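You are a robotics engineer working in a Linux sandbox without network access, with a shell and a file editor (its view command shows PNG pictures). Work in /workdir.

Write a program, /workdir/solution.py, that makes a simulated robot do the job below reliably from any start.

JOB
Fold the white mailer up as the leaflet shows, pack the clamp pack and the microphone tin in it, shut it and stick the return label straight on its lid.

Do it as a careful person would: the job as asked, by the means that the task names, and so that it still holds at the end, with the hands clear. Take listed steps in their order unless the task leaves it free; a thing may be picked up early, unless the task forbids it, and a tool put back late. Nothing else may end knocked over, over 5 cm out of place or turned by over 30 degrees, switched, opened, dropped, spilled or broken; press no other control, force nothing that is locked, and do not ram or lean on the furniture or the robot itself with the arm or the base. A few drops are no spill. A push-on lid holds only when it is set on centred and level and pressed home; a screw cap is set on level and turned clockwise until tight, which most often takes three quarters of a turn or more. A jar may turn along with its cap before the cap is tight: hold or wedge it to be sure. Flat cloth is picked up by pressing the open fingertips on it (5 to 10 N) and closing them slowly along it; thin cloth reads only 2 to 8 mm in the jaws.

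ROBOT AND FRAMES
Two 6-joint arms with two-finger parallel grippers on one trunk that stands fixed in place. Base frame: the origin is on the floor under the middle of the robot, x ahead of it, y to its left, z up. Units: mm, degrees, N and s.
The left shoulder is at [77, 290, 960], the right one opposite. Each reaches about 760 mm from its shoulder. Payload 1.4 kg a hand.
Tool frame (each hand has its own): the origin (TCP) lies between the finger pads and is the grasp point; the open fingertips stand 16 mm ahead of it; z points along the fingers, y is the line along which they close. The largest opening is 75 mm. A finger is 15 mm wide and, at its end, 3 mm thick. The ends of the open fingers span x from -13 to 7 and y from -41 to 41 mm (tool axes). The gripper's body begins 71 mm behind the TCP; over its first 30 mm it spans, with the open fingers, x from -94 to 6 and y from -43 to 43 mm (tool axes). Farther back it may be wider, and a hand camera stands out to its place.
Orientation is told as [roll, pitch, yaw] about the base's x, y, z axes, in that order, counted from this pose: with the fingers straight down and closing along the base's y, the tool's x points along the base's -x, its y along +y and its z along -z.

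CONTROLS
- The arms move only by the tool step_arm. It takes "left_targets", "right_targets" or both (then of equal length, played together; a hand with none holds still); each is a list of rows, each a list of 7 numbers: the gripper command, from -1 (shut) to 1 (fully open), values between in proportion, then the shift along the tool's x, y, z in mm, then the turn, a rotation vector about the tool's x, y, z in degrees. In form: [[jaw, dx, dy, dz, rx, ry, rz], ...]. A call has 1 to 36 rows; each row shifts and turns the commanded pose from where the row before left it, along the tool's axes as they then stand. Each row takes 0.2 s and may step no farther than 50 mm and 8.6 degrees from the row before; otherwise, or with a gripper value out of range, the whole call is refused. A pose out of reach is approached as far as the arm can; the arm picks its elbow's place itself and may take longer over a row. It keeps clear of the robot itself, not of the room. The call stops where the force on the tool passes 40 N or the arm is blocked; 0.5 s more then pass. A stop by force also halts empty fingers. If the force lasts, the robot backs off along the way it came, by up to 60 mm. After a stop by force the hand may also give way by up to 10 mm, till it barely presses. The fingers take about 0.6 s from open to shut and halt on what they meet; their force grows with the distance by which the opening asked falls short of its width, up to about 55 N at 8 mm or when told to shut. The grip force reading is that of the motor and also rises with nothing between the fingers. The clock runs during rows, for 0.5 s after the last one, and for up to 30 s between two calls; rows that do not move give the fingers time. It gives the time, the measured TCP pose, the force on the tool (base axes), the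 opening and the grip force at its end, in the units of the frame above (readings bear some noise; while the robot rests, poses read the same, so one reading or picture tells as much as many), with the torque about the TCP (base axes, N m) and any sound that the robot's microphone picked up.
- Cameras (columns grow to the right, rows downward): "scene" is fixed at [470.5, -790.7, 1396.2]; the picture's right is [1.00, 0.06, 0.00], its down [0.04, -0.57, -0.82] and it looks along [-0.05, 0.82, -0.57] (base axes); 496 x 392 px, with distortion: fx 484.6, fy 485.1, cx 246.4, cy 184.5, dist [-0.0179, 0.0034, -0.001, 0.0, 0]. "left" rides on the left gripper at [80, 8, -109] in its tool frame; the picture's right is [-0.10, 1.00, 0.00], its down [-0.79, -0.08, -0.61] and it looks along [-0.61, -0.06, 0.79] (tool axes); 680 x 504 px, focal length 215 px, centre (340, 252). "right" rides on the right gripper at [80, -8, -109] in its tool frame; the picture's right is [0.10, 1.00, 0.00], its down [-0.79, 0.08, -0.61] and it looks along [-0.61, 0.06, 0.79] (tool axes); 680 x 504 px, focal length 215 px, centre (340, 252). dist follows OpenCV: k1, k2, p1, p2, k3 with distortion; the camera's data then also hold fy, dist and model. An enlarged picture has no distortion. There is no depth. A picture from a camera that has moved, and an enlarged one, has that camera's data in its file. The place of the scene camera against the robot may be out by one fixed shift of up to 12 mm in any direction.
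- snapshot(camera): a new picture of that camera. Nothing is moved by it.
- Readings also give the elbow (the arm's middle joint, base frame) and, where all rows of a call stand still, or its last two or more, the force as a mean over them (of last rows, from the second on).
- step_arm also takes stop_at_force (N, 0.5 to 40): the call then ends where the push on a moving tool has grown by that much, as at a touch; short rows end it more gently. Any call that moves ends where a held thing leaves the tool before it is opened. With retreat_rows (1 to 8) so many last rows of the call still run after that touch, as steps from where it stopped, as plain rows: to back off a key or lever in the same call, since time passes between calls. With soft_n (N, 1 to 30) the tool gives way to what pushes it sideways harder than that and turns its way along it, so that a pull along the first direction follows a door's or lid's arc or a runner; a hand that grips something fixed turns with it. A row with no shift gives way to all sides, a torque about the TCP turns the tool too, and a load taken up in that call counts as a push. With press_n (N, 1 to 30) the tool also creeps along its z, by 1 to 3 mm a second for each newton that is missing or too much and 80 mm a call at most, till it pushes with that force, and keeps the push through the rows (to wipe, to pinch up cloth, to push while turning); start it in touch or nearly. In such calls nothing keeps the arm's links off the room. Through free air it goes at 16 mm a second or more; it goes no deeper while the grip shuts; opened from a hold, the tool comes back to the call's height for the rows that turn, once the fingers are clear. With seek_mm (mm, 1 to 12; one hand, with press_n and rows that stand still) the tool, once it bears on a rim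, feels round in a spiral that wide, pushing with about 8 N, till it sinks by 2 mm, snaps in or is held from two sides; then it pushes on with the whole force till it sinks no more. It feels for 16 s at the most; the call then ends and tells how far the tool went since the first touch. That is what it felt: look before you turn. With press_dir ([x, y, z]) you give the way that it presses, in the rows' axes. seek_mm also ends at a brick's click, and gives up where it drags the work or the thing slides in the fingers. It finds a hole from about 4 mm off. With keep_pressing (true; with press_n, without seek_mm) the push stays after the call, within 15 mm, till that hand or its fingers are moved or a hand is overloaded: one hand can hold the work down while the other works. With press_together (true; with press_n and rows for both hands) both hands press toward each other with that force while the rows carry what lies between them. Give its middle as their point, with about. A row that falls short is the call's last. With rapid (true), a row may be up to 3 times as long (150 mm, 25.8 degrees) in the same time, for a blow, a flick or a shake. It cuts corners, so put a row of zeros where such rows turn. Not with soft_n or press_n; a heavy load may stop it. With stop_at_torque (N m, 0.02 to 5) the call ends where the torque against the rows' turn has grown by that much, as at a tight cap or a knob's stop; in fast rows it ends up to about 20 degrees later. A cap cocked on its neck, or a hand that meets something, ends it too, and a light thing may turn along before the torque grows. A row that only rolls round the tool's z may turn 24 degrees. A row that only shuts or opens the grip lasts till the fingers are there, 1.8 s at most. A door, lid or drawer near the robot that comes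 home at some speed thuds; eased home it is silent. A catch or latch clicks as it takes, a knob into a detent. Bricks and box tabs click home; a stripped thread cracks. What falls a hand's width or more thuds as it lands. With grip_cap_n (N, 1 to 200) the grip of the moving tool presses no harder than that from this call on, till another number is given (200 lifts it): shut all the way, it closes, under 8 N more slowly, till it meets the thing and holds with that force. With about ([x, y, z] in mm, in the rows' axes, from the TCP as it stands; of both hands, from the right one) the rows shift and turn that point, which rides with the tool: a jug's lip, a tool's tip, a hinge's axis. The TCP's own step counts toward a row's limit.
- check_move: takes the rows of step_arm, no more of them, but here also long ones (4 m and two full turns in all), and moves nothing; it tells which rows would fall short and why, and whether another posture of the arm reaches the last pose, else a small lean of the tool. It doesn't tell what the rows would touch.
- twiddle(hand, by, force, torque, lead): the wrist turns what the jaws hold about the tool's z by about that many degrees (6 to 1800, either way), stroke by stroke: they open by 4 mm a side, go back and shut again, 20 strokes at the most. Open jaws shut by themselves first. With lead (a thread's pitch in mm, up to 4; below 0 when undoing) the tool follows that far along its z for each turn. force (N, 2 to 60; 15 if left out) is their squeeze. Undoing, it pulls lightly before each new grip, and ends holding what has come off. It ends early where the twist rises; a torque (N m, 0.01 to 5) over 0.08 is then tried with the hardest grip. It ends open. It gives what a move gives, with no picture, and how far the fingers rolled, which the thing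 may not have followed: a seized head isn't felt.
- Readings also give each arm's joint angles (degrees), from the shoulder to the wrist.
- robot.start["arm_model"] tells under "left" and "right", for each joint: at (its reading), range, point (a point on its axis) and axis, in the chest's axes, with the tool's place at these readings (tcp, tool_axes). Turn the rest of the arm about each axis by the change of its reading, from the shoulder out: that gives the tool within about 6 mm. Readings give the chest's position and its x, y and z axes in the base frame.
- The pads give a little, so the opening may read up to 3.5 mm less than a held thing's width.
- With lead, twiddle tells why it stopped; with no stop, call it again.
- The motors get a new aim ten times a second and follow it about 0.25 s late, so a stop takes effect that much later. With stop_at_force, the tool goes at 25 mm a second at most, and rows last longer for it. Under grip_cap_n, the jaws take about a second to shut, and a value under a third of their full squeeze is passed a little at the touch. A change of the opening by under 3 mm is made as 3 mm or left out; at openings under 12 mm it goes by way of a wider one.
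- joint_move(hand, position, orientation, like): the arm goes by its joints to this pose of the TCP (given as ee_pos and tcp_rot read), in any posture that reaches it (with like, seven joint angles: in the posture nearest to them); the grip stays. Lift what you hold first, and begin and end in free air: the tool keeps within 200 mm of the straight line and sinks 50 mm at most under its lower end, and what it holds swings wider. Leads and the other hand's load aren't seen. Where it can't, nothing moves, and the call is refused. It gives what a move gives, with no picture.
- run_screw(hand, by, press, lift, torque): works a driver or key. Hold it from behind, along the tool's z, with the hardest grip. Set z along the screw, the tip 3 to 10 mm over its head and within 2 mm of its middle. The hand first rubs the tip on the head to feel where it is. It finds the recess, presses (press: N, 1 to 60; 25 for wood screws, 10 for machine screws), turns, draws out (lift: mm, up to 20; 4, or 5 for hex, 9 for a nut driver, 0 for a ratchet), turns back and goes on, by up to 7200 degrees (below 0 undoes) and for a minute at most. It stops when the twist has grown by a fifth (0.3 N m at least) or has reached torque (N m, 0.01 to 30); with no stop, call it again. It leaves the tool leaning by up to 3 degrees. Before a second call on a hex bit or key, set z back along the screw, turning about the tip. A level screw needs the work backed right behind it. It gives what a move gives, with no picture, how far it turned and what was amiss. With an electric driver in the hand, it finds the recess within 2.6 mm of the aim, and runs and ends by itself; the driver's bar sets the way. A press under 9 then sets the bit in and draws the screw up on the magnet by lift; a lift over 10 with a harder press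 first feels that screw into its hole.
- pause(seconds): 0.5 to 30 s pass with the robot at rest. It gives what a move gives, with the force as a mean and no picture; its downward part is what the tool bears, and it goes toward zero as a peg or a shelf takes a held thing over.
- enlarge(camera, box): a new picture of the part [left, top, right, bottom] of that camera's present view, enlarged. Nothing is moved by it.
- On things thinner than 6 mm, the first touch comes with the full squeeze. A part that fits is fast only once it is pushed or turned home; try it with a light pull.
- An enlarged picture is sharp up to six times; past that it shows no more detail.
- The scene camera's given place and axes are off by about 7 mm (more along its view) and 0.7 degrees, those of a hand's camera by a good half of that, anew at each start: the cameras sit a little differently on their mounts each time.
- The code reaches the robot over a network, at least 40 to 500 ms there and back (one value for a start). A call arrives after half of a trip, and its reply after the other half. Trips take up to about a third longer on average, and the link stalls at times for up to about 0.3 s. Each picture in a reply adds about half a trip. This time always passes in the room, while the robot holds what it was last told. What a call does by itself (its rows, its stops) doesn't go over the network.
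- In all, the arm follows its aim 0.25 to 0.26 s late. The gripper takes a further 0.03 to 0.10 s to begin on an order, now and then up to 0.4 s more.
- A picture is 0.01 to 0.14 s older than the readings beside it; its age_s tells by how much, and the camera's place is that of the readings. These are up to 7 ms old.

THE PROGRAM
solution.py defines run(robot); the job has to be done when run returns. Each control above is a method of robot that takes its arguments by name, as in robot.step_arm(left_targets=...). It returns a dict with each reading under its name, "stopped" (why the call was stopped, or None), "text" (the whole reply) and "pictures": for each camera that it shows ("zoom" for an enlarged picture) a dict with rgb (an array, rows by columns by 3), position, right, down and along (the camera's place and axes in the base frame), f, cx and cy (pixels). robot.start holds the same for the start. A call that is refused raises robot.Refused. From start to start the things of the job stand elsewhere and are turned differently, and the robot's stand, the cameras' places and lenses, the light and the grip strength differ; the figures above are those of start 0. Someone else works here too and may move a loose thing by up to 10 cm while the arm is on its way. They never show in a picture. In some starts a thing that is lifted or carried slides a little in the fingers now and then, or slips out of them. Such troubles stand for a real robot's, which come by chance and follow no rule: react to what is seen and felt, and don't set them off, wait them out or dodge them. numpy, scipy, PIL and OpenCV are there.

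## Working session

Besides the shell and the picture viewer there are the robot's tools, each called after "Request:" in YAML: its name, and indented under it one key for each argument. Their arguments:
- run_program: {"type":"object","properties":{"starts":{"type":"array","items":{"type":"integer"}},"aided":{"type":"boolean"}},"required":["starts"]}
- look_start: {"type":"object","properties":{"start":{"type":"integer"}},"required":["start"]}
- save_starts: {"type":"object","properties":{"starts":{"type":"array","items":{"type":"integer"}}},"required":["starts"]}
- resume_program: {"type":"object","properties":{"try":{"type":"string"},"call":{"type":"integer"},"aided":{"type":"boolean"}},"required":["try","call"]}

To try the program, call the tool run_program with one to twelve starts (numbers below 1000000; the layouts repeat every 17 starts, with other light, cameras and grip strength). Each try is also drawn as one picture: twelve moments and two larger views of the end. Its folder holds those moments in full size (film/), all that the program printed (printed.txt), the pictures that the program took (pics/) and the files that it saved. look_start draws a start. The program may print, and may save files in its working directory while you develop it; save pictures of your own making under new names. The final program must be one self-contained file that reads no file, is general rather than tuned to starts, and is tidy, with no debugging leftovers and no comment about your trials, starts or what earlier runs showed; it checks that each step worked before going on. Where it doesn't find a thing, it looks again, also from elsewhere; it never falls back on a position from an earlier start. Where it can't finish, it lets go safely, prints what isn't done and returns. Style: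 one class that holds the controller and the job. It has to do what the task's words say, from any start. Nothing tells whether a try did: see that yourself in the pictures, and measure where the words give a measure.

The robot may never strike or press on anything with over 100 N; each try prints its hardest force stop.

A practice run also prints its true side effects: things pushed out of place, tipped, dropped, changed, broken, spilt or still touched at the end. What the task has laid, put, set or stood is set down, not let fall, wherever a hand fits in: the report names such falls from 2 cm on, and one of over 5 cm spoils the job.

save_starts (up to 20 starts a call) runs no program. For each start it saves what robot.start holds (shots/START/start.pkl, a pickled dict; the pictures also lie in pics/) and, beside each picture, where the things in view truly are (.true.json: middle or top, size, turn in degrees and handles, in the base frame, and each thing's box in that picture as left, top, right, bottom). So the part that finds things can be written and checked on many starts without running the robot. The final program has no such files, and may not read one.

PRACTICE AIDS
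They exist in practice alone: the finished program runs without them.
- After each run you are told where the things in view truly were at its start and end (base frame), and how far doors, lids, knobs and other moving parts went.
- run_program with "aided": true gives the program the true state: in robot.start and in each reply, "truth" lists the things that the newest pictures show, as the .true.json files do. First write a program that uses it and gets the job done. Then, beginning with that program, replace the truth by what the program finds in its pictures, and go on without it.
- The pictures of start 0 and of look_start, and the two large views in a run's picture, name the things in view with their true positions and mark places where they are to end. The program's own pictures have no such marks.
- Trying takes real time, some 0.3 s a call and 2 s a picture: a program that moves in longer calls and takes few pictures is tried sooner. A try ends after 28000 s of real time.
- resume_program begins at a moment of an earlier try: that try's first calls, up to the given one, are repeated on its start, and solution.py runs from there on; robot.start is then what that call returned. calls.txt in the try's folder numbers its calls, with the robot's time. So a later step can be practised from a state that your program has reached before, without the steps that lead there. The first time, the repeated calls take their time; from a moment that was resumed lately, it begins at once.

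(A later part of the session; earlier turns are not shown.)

```bash
cd /workdir && wc -l dev/*.py | tail -70 | grep -v "dev/e[0-9]" && cat mk.py && cat dev/all.py
```

```text
    76 dev/base.py
    17 dev/common.py
   497 dev/core.py
   100 dev/devtools.py
   195 dev/fit.py
    68 dev/flat.py
   478 dev/fold.py
   402 dev/fold_076.py
   402 dev/fold_078.py
   399 dev/fold_firm.py
   256 dev/fold_q.py
   273 dev/fold_q5.py
   228 dev/fold_w.py
   429 dev/job.py
    44 dev/kin.py
   125 dev/plan.py
    82 dev/see.py
    65 dev/things.py
  4883 total
import sys,base64,glob,pickle
# mk.py exp.py [run:call]
src=''.join(open('/workdir/dev/'+f).read() for f in ('core.py','see.py','fit.py','things.py','fold.py','job.py','devtools.py'))
mark=b''
if len(sys.argv)>2:
    r,c=sys.argv[2].split(':'); d=sorted(glob.glob('/workdir/runs/'+r) or glob.glob('/workdir/runs/'+r+'*'))[-1]; S=pickle.load(open(d+'/snap.pkl','rb')); mark=pickle.dumps(S[int(c)])
src+=f'\nMARK={base64.b64encode(mark).decode()!r}\n'+open(sys.argv[1]).read()
compile(src,'solution.py','exec'); open('/workdir/solution.py','w').write(src)
def experiment(s):
    s.work()
```

```bash
cd /workdir && cat dev/job.py
```

```text
    # ---------------------------------------------------------------- packing

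    def pick(self, hand, name, attempt):
        """Take a thing with the hand leaning as it has to in the mailer; returns its width and the pose it is taken in."""
        p, yaw, _ = self.find(hand, name, THING_TOP)
        away, round_ = self.stance(hand, p), len(THINGS[name][0]) > 4
        if round_:
            grips = [(turn_of(away @ DOWN)[2] + a, 48) for a in (0, 45, -45, 80, -80)]
        else:
            grips = sorted([(yaw + a, 56 if a % 180 else 40) for a in (0, 90, 180, 270)],
                           key=lambda g: np.linalg.norm(turn_of(away.T @ turn(z=g[0]) @ DOWN)) + 3 * g[1])
        grips = [(turn(z=bearing) @ turn(y=-lean) @ DOWN, width) for lean in (PACKING_LEAN, 20, 38) for bearing, width in grips]
        grips = (grip for grip in grips if self.reaches(hand, [(p + z * UP, grip[0]) for z in (100, -16, 40)]))
        grips = list(islice(grips, 1 + attempt // 2))
        if not grips:
            raise RuntimeError('the %s is out of reach' % name)
        R, width = grips[-1]
        self.go(hand, (p + 90 * UP, R), (p + 30 * UP, R), jaw=min(width + 26, OPEN), rest=1)
        self.settle(hand, p + 30 * UP, R, within=2)
        near, turned = self.refind(hand, name, p, yaw)
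        R = R if round_ else turn(z=turned) @ R
        self.go(hand, *[(self.goal[hand][0] + near - p - z * UP, R) for z in (15, 36)], step=6, rest=1)
        self.settle(hand, near - 12 * UP, R, within=2, tries=2)
        self.go(hand, jaw=0, rest=2, grip_cap_n=12)
        self.say('picked', hand)
        if abs(self.width(hand) - width) > 6:
            raise RuntimeError('the fingers missed the %s' % name)
        return self.width(hand), (near - 12 * UP, R)

    def set_down(self, hand, p, R):
        self.go(hand, (p + 23 * UP, R), *self.touch(hand, p, R, -4 * UP), step=12, rest=1)
        self.say('set', hand)
        self.go(hand, jaw=self.width(hand) + 10, rest=2, grip_cap_n=200)
        p, back = self.tip(hand)[0], -R[:, 2] * [1, 1, 0]
        self.go(hand, (p, R), (p + 10 * back + 40 * UP, R), (p + 30 * back + 110 * UP, R), step=15, rest=1)

    def put_in(self, hand, name, v, attempt):
        """Carry a thing low to the mailer and set it down in it; if the hand is stopped, the thing is put back."""
        width, (home, taken) = self.pick(hand, name, attempt)
        R = self.slanted(hand, 0, np.degrees(np.arccos(-taken[2, 2])))
        try:
            self.lift(hand, 45)
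            for path in ([(-6, SIDE[hand] * 175, 50)], [(-6, SIDE[hand] * 140, 88), (-6, v, 88)]):
                self.go(hand, *[self.pose(place, R) for place in path], step=20, rest=1)
                self.say('carried', hand)
                if self.width(hand) < width - 8:
                    raise RuntimeError('the %s has slipped out of the fingers' % name)
            self.settle(hand, *self.goal[hand][:2], within=2)
            self.set_down(hand, self.goal[hand][0] * [1, 1, 0] + (TABLE + 7) * UP, R)
        except RuntimeError:
            if self.jaw[hand] < 5 and self.width(hand) > 10:
                self.lift(hand, 95)
                self.go(hand, (home + 85 * UP, taken), step=20)
                self.set_down(hand, home, taken)
            raise

    def pack(self, name, v):
        for attempt in range(6):
            self.attempt(self.put_in, 'left', name, v, attempt)
            if self.is_packed(name, self.inspect()):
                return
        raise RuntimeError('the %s is not in the mailer' % name)

    # ---------------------------------------------------------------- the label

    @staticmethod
    def label_pinch(middle, yaw, lean, R):
        """The poses in which the lower finger lifts the label's free end round the feeder's edge and the upper one closes on it."""
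        forward, _, back = turn(y=-lean).T
        wide, poses = np.interp(lean, [22, 45], [72, 42]), []
        for bend, gap, jaw in [(0, 7, wide), *[(bend, -6, wide) for bend in np.linspace(0, 90 - lean, 4)], (90 - lean, -2, 0)]:
            tip = turn(y=bend) @ [-24, 0, 0] - [18.5, 0, 0] - 16 * back - gap * forward
            poses.append((middle + turn(z=yaw) @ (tip + jaw / 2 * forward), R, [], jaw))
        return poses

    def take_label(self, hand):
        """Pinch the end of the label that stands out from its feeder and peel it off; returns the hand's stance to it."""
        middle, yaw = self.find_label(hand)
        for lean, twist, skew in sorted(product((45, 38, 30, 22), (0, 8, 16, 24), (0, 10)), key=lambda s: 3 * s[1] + s[2] - 2 * s[0]):
            R, back = turn(z=yaw) @ turn(y=-lean) @ turn(x=-skew) @ turn(z=90 - twist) @ DOWN, turn(z=yaw) @ turn(y=-lean) @ UP
            pinch = self.label_pinch(middle, yaw, lean, R)
            p, jaw = pinch[0][0] + 30 * back, pinch[0][3]
            if self.reaches(hand, [(p + 40 * UP, R), (p, R), *pinch, (pinch[-1][0] + 85 * UP, R)]):
                break
        else:
            raise RuntimeError('the label is out of reach')
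        self.log('   stance', lean, twist, skew)
        self.go(hand, (p + 40 * UP, R), (p, R), jaw=jaw, rest=1)
        self.settle(hand, p, R, within=2)
        middle, turned = self.refind(hand, 'return label', middle, yaw)
        pinch = self.label_pinch(middle, yaw + turned, lean, R)
        self.go(hand, (pinch[0][0] + self.goal[hand][0] - self.tip(hand)[0], R), step=10, rest=1)
        self.settle(hand, *pinch[0][:2], within=2, tries=2)
        self.say('beside', hand)
        self.peek(hand)  # dev
        self.go(hand, *pinch[1:-1], step=3, rest=1)
        self.say('bent', hand)
        self.peek(hand)  # dev
        self.go(hand, pinch[-1], step=2.5, rest=2)
        self.say('pinch', hand)
        self.peek(hand)  # dev
        self.go(hand, *[(pinch[-1][0] + turn(z=yaw) @ [-8, 0, z], R) for z in (20, 70)], step=8)
        self.peek(hand)  # dev
        return turn(y=-45) @ turn(x=-skew) @ turn(z=90) @ DOWN

    def show_label(self, hand, stance):
        """Show the label to the other hand's camera; returns how far it reaches past the tips, its offset and its skew."""
        R = self.box_R @ stance
        self.go(hand, self.pose((-10, SIDE[hand] * 150, 170), R))
        sheet = self.box_R @ turn(y=-45) @ np.array([[0, 0, 1], [0, 1, 0], [-1, 0, 0]])
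        for roll in (-70, -55, -40, 0):
            pose = self.pose((-12, SIDE[hand] * 15, LID_TOP + 100), turn(*(roll * -sheet[:, 0])) @ R)
            if self.reaches(hand, [pose]):
                break
        self.go(hand, pose, rest=1)
        p, shown = self.tip(hand)
        axes = shown @ R.T @ sheet
        picture = self.look_at(OTHER[hand], p + 30 * axes[:, 0], 85)
        score, middle, skew = self.match(picture, 'return label', p + 30 * axes[:, 0], 25, 1, range(-25, 26), axes)
        along, across, _ = (middle - p) @ axes
        self.log('   held %.2f' % score, roll, along, across, skew)
        if score < 0.27:
            raise RuntimeError('the label is not in the fingers')
        along, across, _ = turn(z=-skew) @ [along, across, 0]
        return along + 42.5, across, turn(*(-skew * sheet[:, 2])) @ R

    def stick_label(self, hand):
        """Lay the label on the lid from its far end, hold it there with the other hand and let go."""
        other = OTHER[hand]
        length, v, R = self.show_label(hand, self.take_label(hand))
        self.go(hand, self.pose((-12, 0, LID_TOP + 90), R), rest=1)
        self.see([self.view(other)])
        slopes = np.radians([65, 48, 35, 20, 6])
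        arc = [self.pose((45 - length * np.cos(a), -v, LID_TOP + length * np.sin(a)), R) for a in slopes]
        self.go(hand, arc[0], step=8, rest=1)
        self.settle(hand, *arc[0][:2], within=1.5)
        self.say('over', hand)
        self.go(hand, *[(p + self.goal[hand][0] - arc[0][0], R) for p, *_ in arc[1:]], step=5, rest=1)
        self.say('laid', hand)
        finger = self.slanted(other, 52, -12, 45)
        self.go(other, self.pose((18, SIDE[other] * 60, 140), finger), self.pose((18, 0, LID_TOP + 20), finger), jaw=0, rest=1)
        self.settle(other, *self.goal[other][:2], within=3, tries=1)
        self.go(other, *self.touch(other, *self.pose((18, 0, LID_TOP + 2), finger, -6 * UP)), rest=2)
        self.go(hand, jaw=12, rest=2)
        self.go(hand, self.pose((-55, 0, LID_TOP + 16), R), self.pose((-75, 0, LID_TOP + 36), R), step=6)
        self.go(hand, self.pose((-60, SIDE[hand] * 110, 130), R))
        self.aside(hand, 0)
        self.lift(other, 120)

    def label_on_lid(self):
        """The turn of the label on the lid, told by the strokes of its print; None if the lid is bare."""
        pictures = self.inspect('lid')[1::2]
        grid = np.stack(np.meshgrid(np.arange(-40, 43, 0.4), np.arange(-52, 52, 0.4), LID_TOP + 0.5, indexing='ij'), -1)[:, :, 0]
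        ink = strokes = 0
        for picture in pictures:
            level = np.nan_to_num(self.sample(self.tones(picture)[0][..., 1], self.project(picture, grid @ self.box_R.T + self.box_p)))
            along, across = np.gradient(level / np.median(level))
            ink += np.mean(np.hypot(along, across) > 0.04) / len(pictures)
            strokes += np.sum((along + 1j * across) ** 4)
        self.log('   on lid %.3f' % ink, np.angle(strokes, deg=True) / 4)
        return np.angle(strokes, deg=True) / 4 if ink > 0.02 else None

    def smooth_label(self, hand):
        """Press the label down all over."""
        R = self.slanted(hand, 12, 10, 0)
        self.go(hand, self.pose((0, 0, 120), R), self.pose((0, 0, LID_TOP + 16), R), jaw=24, rest=1)
        self.settle(hand, *self.goal[hand][:2], within=2, tries=2)
        for u in (0, 17, 34, -17, -34):
            self.go(hand, *self.touch(hand, *self.pose((u, 0, LID_TOP + 2), R, -7 * UP)), rest=2)
            self.go(hand, self.pose((u, 0, LID_TOP + 14), R))
        self.lift(hand, 120)

    def label(self):
        for _ in range(4):
            self.attempt(self.stick_label, 'right')
            if self.label_on_lid() is not None:
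                self.attempt(self.smooth_label, 'left')
                skew = self.label_on_lid()
                if skew is None or abs(skew) > 6 or self.angle['lid'] < 84:
                    break
                return
        raise RuntimeError('the label is not straight on the shut lid')

    # ---------------------------------------------------------------- the job

    def inspect(self, *doubtful):
        """Put the free hands aside and look at the mailer, twice with each if panels are in doubt; returns the pictures."""
        pictures = []
        for h in sorted(HANDS, key=lambda h: abs(self.local(self.tip(h)[0])[1])):
            if h not in self.grips:
                rolled = abs(self.box_R[:, 1] @ self.goal[h][1][:, 0]) > 0.4
                if doubtful:
                    self.aside(h, *([80] if rolled else [0, 80]))
                    pictures.append(self.view(h))
                self.aside(h, *([80, 0] if rolled and not doubtful else [0]))
                pictures.append(self.view(h))
        self.see(pictures, *doubtful)
        return pictures

    def let_go(self, *hands):
        """Open the fingers and draw the hands back the way that they came, a hand that holds the mailer last."""
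        for h in sorted(hands, key=lambda h: h in self.grips):
            self.grips.pop(h, None)
            p, R = self.tip(h)
            back = unit(UP - R[:, 2])
            for step in (dict(jaw=min(OPEN, self.width(h) + 25), rest=2, grip_cap_n=200), dict(step=15)):
                with suppress(RuntimeError):
                    self.go(h, (p + ('step' in step) * max(60, (TABLE + 130 - p[2]) / back[2]) * back, R), **step)

    def attempt(self, step, *arguments, hands=HANDS):
        """Run a step; if it meets with trouble, these hands let go."""
        try:
            step(*arguments)
            return True
        except RuntimeError as trouble:
            print('trouble:', trouble)
            self.say('trouble in %s: %s' % (getattr(step, '__name__', ''), trouble), *HANDS)
            self.let_go(*hands)
            return False

    def achieve(self, panel, least, step, *arguments, tries=4, also=()):
        """Repeat a step till the pictures show the panel at this angle at least."""
        for _ in range(tries):
            self.attempt(step, *arguments)
            self.inspect(panel, *also)
            self.say('> ' + panel)
            if self.angle[panel] >= least:
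                return
        raise RuntimeError('the %s is not folded' % panel)

    def steady(self, hand, by, place):
        """Have this hand, and no other, hold the mailer by its front wall, at this place."""
        if OTHER[hand] in self.grips or self.grips.get(hand, by) not in (self.by_front, self.by_rim):
            for h in list(self.grips):
                self.release(h)
            self.inspect()
        if hand not in self.grips:
            self.aside(hand, 80)
            self.grip(hand, by, self.angle['front'])
        elif self.grips[hand] != by:
            self.go(hand, self.grips[hand](hand, 90), jaw=26, rest=2)
            self.go(hand, by(hand, 90), rest=1)
            self.clamp(hand, by)
        self.bring(hand, 90, place)

    def bring(self, hand, angle, place):
        if np.linalg.norm(place - self.box_p) > 12 or abs(turn_of(self.box_R)[2]) > 4:
            self.carry(hand, angle, place)
            self.inspect()

    def take_bearings(self):
        for _ in range(3):
            self.locate_blank()
            if self.attempt(self.calibrate):
                return
        raise RuntimeError('the hands cannot be gauged against the blank')

    def square_blank(self):
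        """Steer the flat blank to the working place, unless it lies there."""
        for press in (6, 7, 9, 11, 7, 11):
            target = self.place_for(378, -8)
            self.log('target', target, 'from', self.box_p, turn_of(self.box_R)[2])
            if np.linalg.norm(target - self.box_p) < 18 and abs(turn_of(self.box_R)[2]) < 6:
                return
            self.attempt(self.steer, target, press)
            self.locate_blank()
        if np.linalg.norm(target - self.box_p) > 28 or abs(turn_of(self.box_R)[2]) > 10:
            raise RuntimeError('the blank cannot be brought to the working place')

    def prise_front(self):
        if np.linalg.norm(self.place_for(378, -8) - self.box_p) > 28 or abs(turn_of(self.box_R)[2]) > 10:
            self.square_blank()
        self.prise('right', (-109, -45), (-1, 0), (0, -1), 44)
        self.angle['front'] = 20

    def front_ear(self, hand):
        holder, place = OTHER[hand], self.place_for(378, -8)
        by = self.by_front if place[0] > 345 else self.by_rim
        self.steady(holder, by, place)
        self.go(holder, by(holder, 82, 6))
        self.angle['front'] = 82
        self.fold_ear(hand, 'front')
        self.go(holder, by(holder, 90, 3))
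        self.angle['front'] = 90

    def back_ear(self, hand):
        spots = [(u, -220) for u in (80, 130, 180)] * (hand == 'right')
        self.steady(OTHER[hand], self.by_front, self.place_for(378, -8, hand=spots))
        if self.angle[hand + ' back ear'] < 25:
            self.crease_ear(hand, OTHER[hand])
        else:
            self.fold_ear(hand, 'back')

    def raise_back(self):
        if 'right' in self.grips:
            self.let_go('right')
            self.inspect('back')
        self.steady('left', self.by_rim, self.place_for(352, -8))
        self.go('left', self.by_rim('left', 90, 5))
        self.inspect('back')
        self.lift_back('right')
        self.release('left')

    def hold_for_side(self, hand):
        """Hold the mailer where this hand can roll its wall: for the left one by a back ear, then by the latched left wall."""
        if hand == 'left':
            if self.grips.get('right') != self.by_ear:
                self.achieve('back', 72, self.raise_back)
                self.bring('right', 85, self.place_for(390, -8, back=100))
            return
        place = self.place_for(384, 35, back=100, left=100)
        if self.grips.get('left') != self.by_side and self.box_p[0] < min(365, place[0] - 12):
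            if 'right' not in self.grips:
                self.steady('right', self.by_front, place)
            self.bring('right', 89, place)
        if 'right' in self.grips:
            self.release('right')
            self.inspect()
        if self.grips.get('left') != self.by_side:
            self.grip('left', self.by_side, 90, 30)
        self.bring('left', 90, place)

    def close_side(self, hand, tilt):
        """Roll a side wall over its ears and work it till its tab clicks into the slot."""
        holder, clicks = OTHER[hand], self.clicks
        outer, top, inner = panels = [hand + ' ' + panel for panel in ('outer', 'top', 'inner')]
        for _ in range(6):
            if sum(self.angle[panel] for panel in panels) < 225:
                ready = self.attempt(self.hold_for_side, hand) and self.attempt(self.roll_side, hand, tilt, hands=[hand])
            else:
                ready = holder in self.grips or self.attempt(self.steady, holder, self.by_front, self.place_for(384, 0, 100, 100))
                ready = ready and self.attempt(self.over_side, hand, hands=[hand])
            if ready:
                self.attempt(self.latch, hand, clicks, hands=[hand])
            if self.clicks > clicks:
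                self.angle.update({'front': 89, 'back': 89, hand + ' front ear': 89, hand + ' back ear': 89, outer: 90, top: 82, inner: 98})
                self.inspect(outer)
            else:
                self.inspect(*['back'] * (holder not in self.grips), *panels)
            self.say('> ' + outer)
            if self.clicks > clicks and self.angle[outer] > 82:
                return
        raise RuntimeError('the %s wall is not latched' % hand)

    def over_side(self, hand):
        self.go(hand, self.pose((-12, SIDE[hand] * 80, 100), self.slanted(hand, 0, 30)), jaw=44)

    def latch(self, hand, clicks):
        self.squeeze(hand)
        self.go(hand, self.pose((0, SIDE[hand] * 80, 100), self.slanted(hand, 0, 30)))
        if self.clicks == clicks:
            self.press_home(hand)

    def wing(self, hand):
        holder = OTHER[hand]
        self.steady(holder, self.by_rim, self.place_for(388, 42, back=100, left=100, right=100))
        self.go(holder, self.by_rim(holder, 90, 6))
        self.aside(hand, 80)
        if self.angle[hand + ' wing'] < 25:
            self.crease(hand, self.by_wing, 102)
            self.angle[hand + ' wing'] = 50
        else:
            self.fold_wing(hand)

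    def over_flap(self):
        """Hold the mailer with the left hand and bring the right one above the upright lid; returns its pose."""
        self.steady('left', self.by_rim, self.place_for(388, 42, back=100, left=100, right=100))
        self.go('left', self.by_rim('left', 90, 6))
        self.aside('right', 80)
        high = self.pose((40, -130, 225), self.slanted('right', 40, 0, 90))
        self.go('right', high)
        return high

    def crease_flap(self):
        high = self.over_flap()
        self.crease('right', self.by_flap, 92)
        self.angle['flap'] = 45
        self.go('right', high)

    def shut(self):
        if self.grips:
            self.release('left')
            self.inspect('lid', 'flap')
        if self.angle['lid'] > 62:
            return self.press_lid('left')
        self.back_up('left')
        self.aside('right', 0, 80)
        self.fold_flap('right')
        self.lead_in('right')
        p, R = self.tip('left')[0], self.goal['left'][1]
        self.go('left', (p, R), (p + self.box_R @ [12, 0, 10], R), self.pose((78, 50, 110), R))
        self.press_lid('left', 'right')

    def fold_up(self):
        self.take_bearings()
        self.square_blank()
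        self.take_bearings()
        self.achieve('front', 10, self.prise_front, tries=6)
        self.achieve('front', 84, self.raise_front, also=('left front ear', 'right front ear'))
        for hand in HANDS[::-1]:
            self.achieve(hand + ' front ear', 84, self.front_ear, hand)
        for hand in HANDS:
            self.achieve(hand + ' back ear', 84, self.back_ear, hand, tries=6)
        self.close_side('left', 13)
        self.close_side('right', 24)
        self.attempt(self.release, 'left')
        self.inspect()

    def close_lid(self):
        for hand in HANDS:
            self.achieve(hand + ' wing', 82, self.wing, hand, tries=6)
        self.achieve('flap', 25, self.crease_flap)
        self.achieve('lid', 85, self.shut, tries=3, also=('flap',))

    def work(self):
        steps = [('fold the mailer up', self.fold_up), ('pack the clamp pack', partial(self.pack, 'clamp pack', -29)),
                 ('pack the microphone tin', partial(self.pack, 'microphone tin', 28)), ('shut the mailer', self.close_lid),
                 ('stick the label on', self.label)]
        try:
            while steps:
                steps[0][1]()
                steps.pop(0)
        except RuntimeError as trouble:
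            print('Stopped: %s. Not done: %s.' % (trouble, ', '.join(name for name, _ in steps)))
            self.say('STOPPED %s' % trouble)
            self.let_go(*HANDS)
        for h in HANDS:
            self.attempt(partial(self.go, h, self.park(h), step=40), hands=())
```

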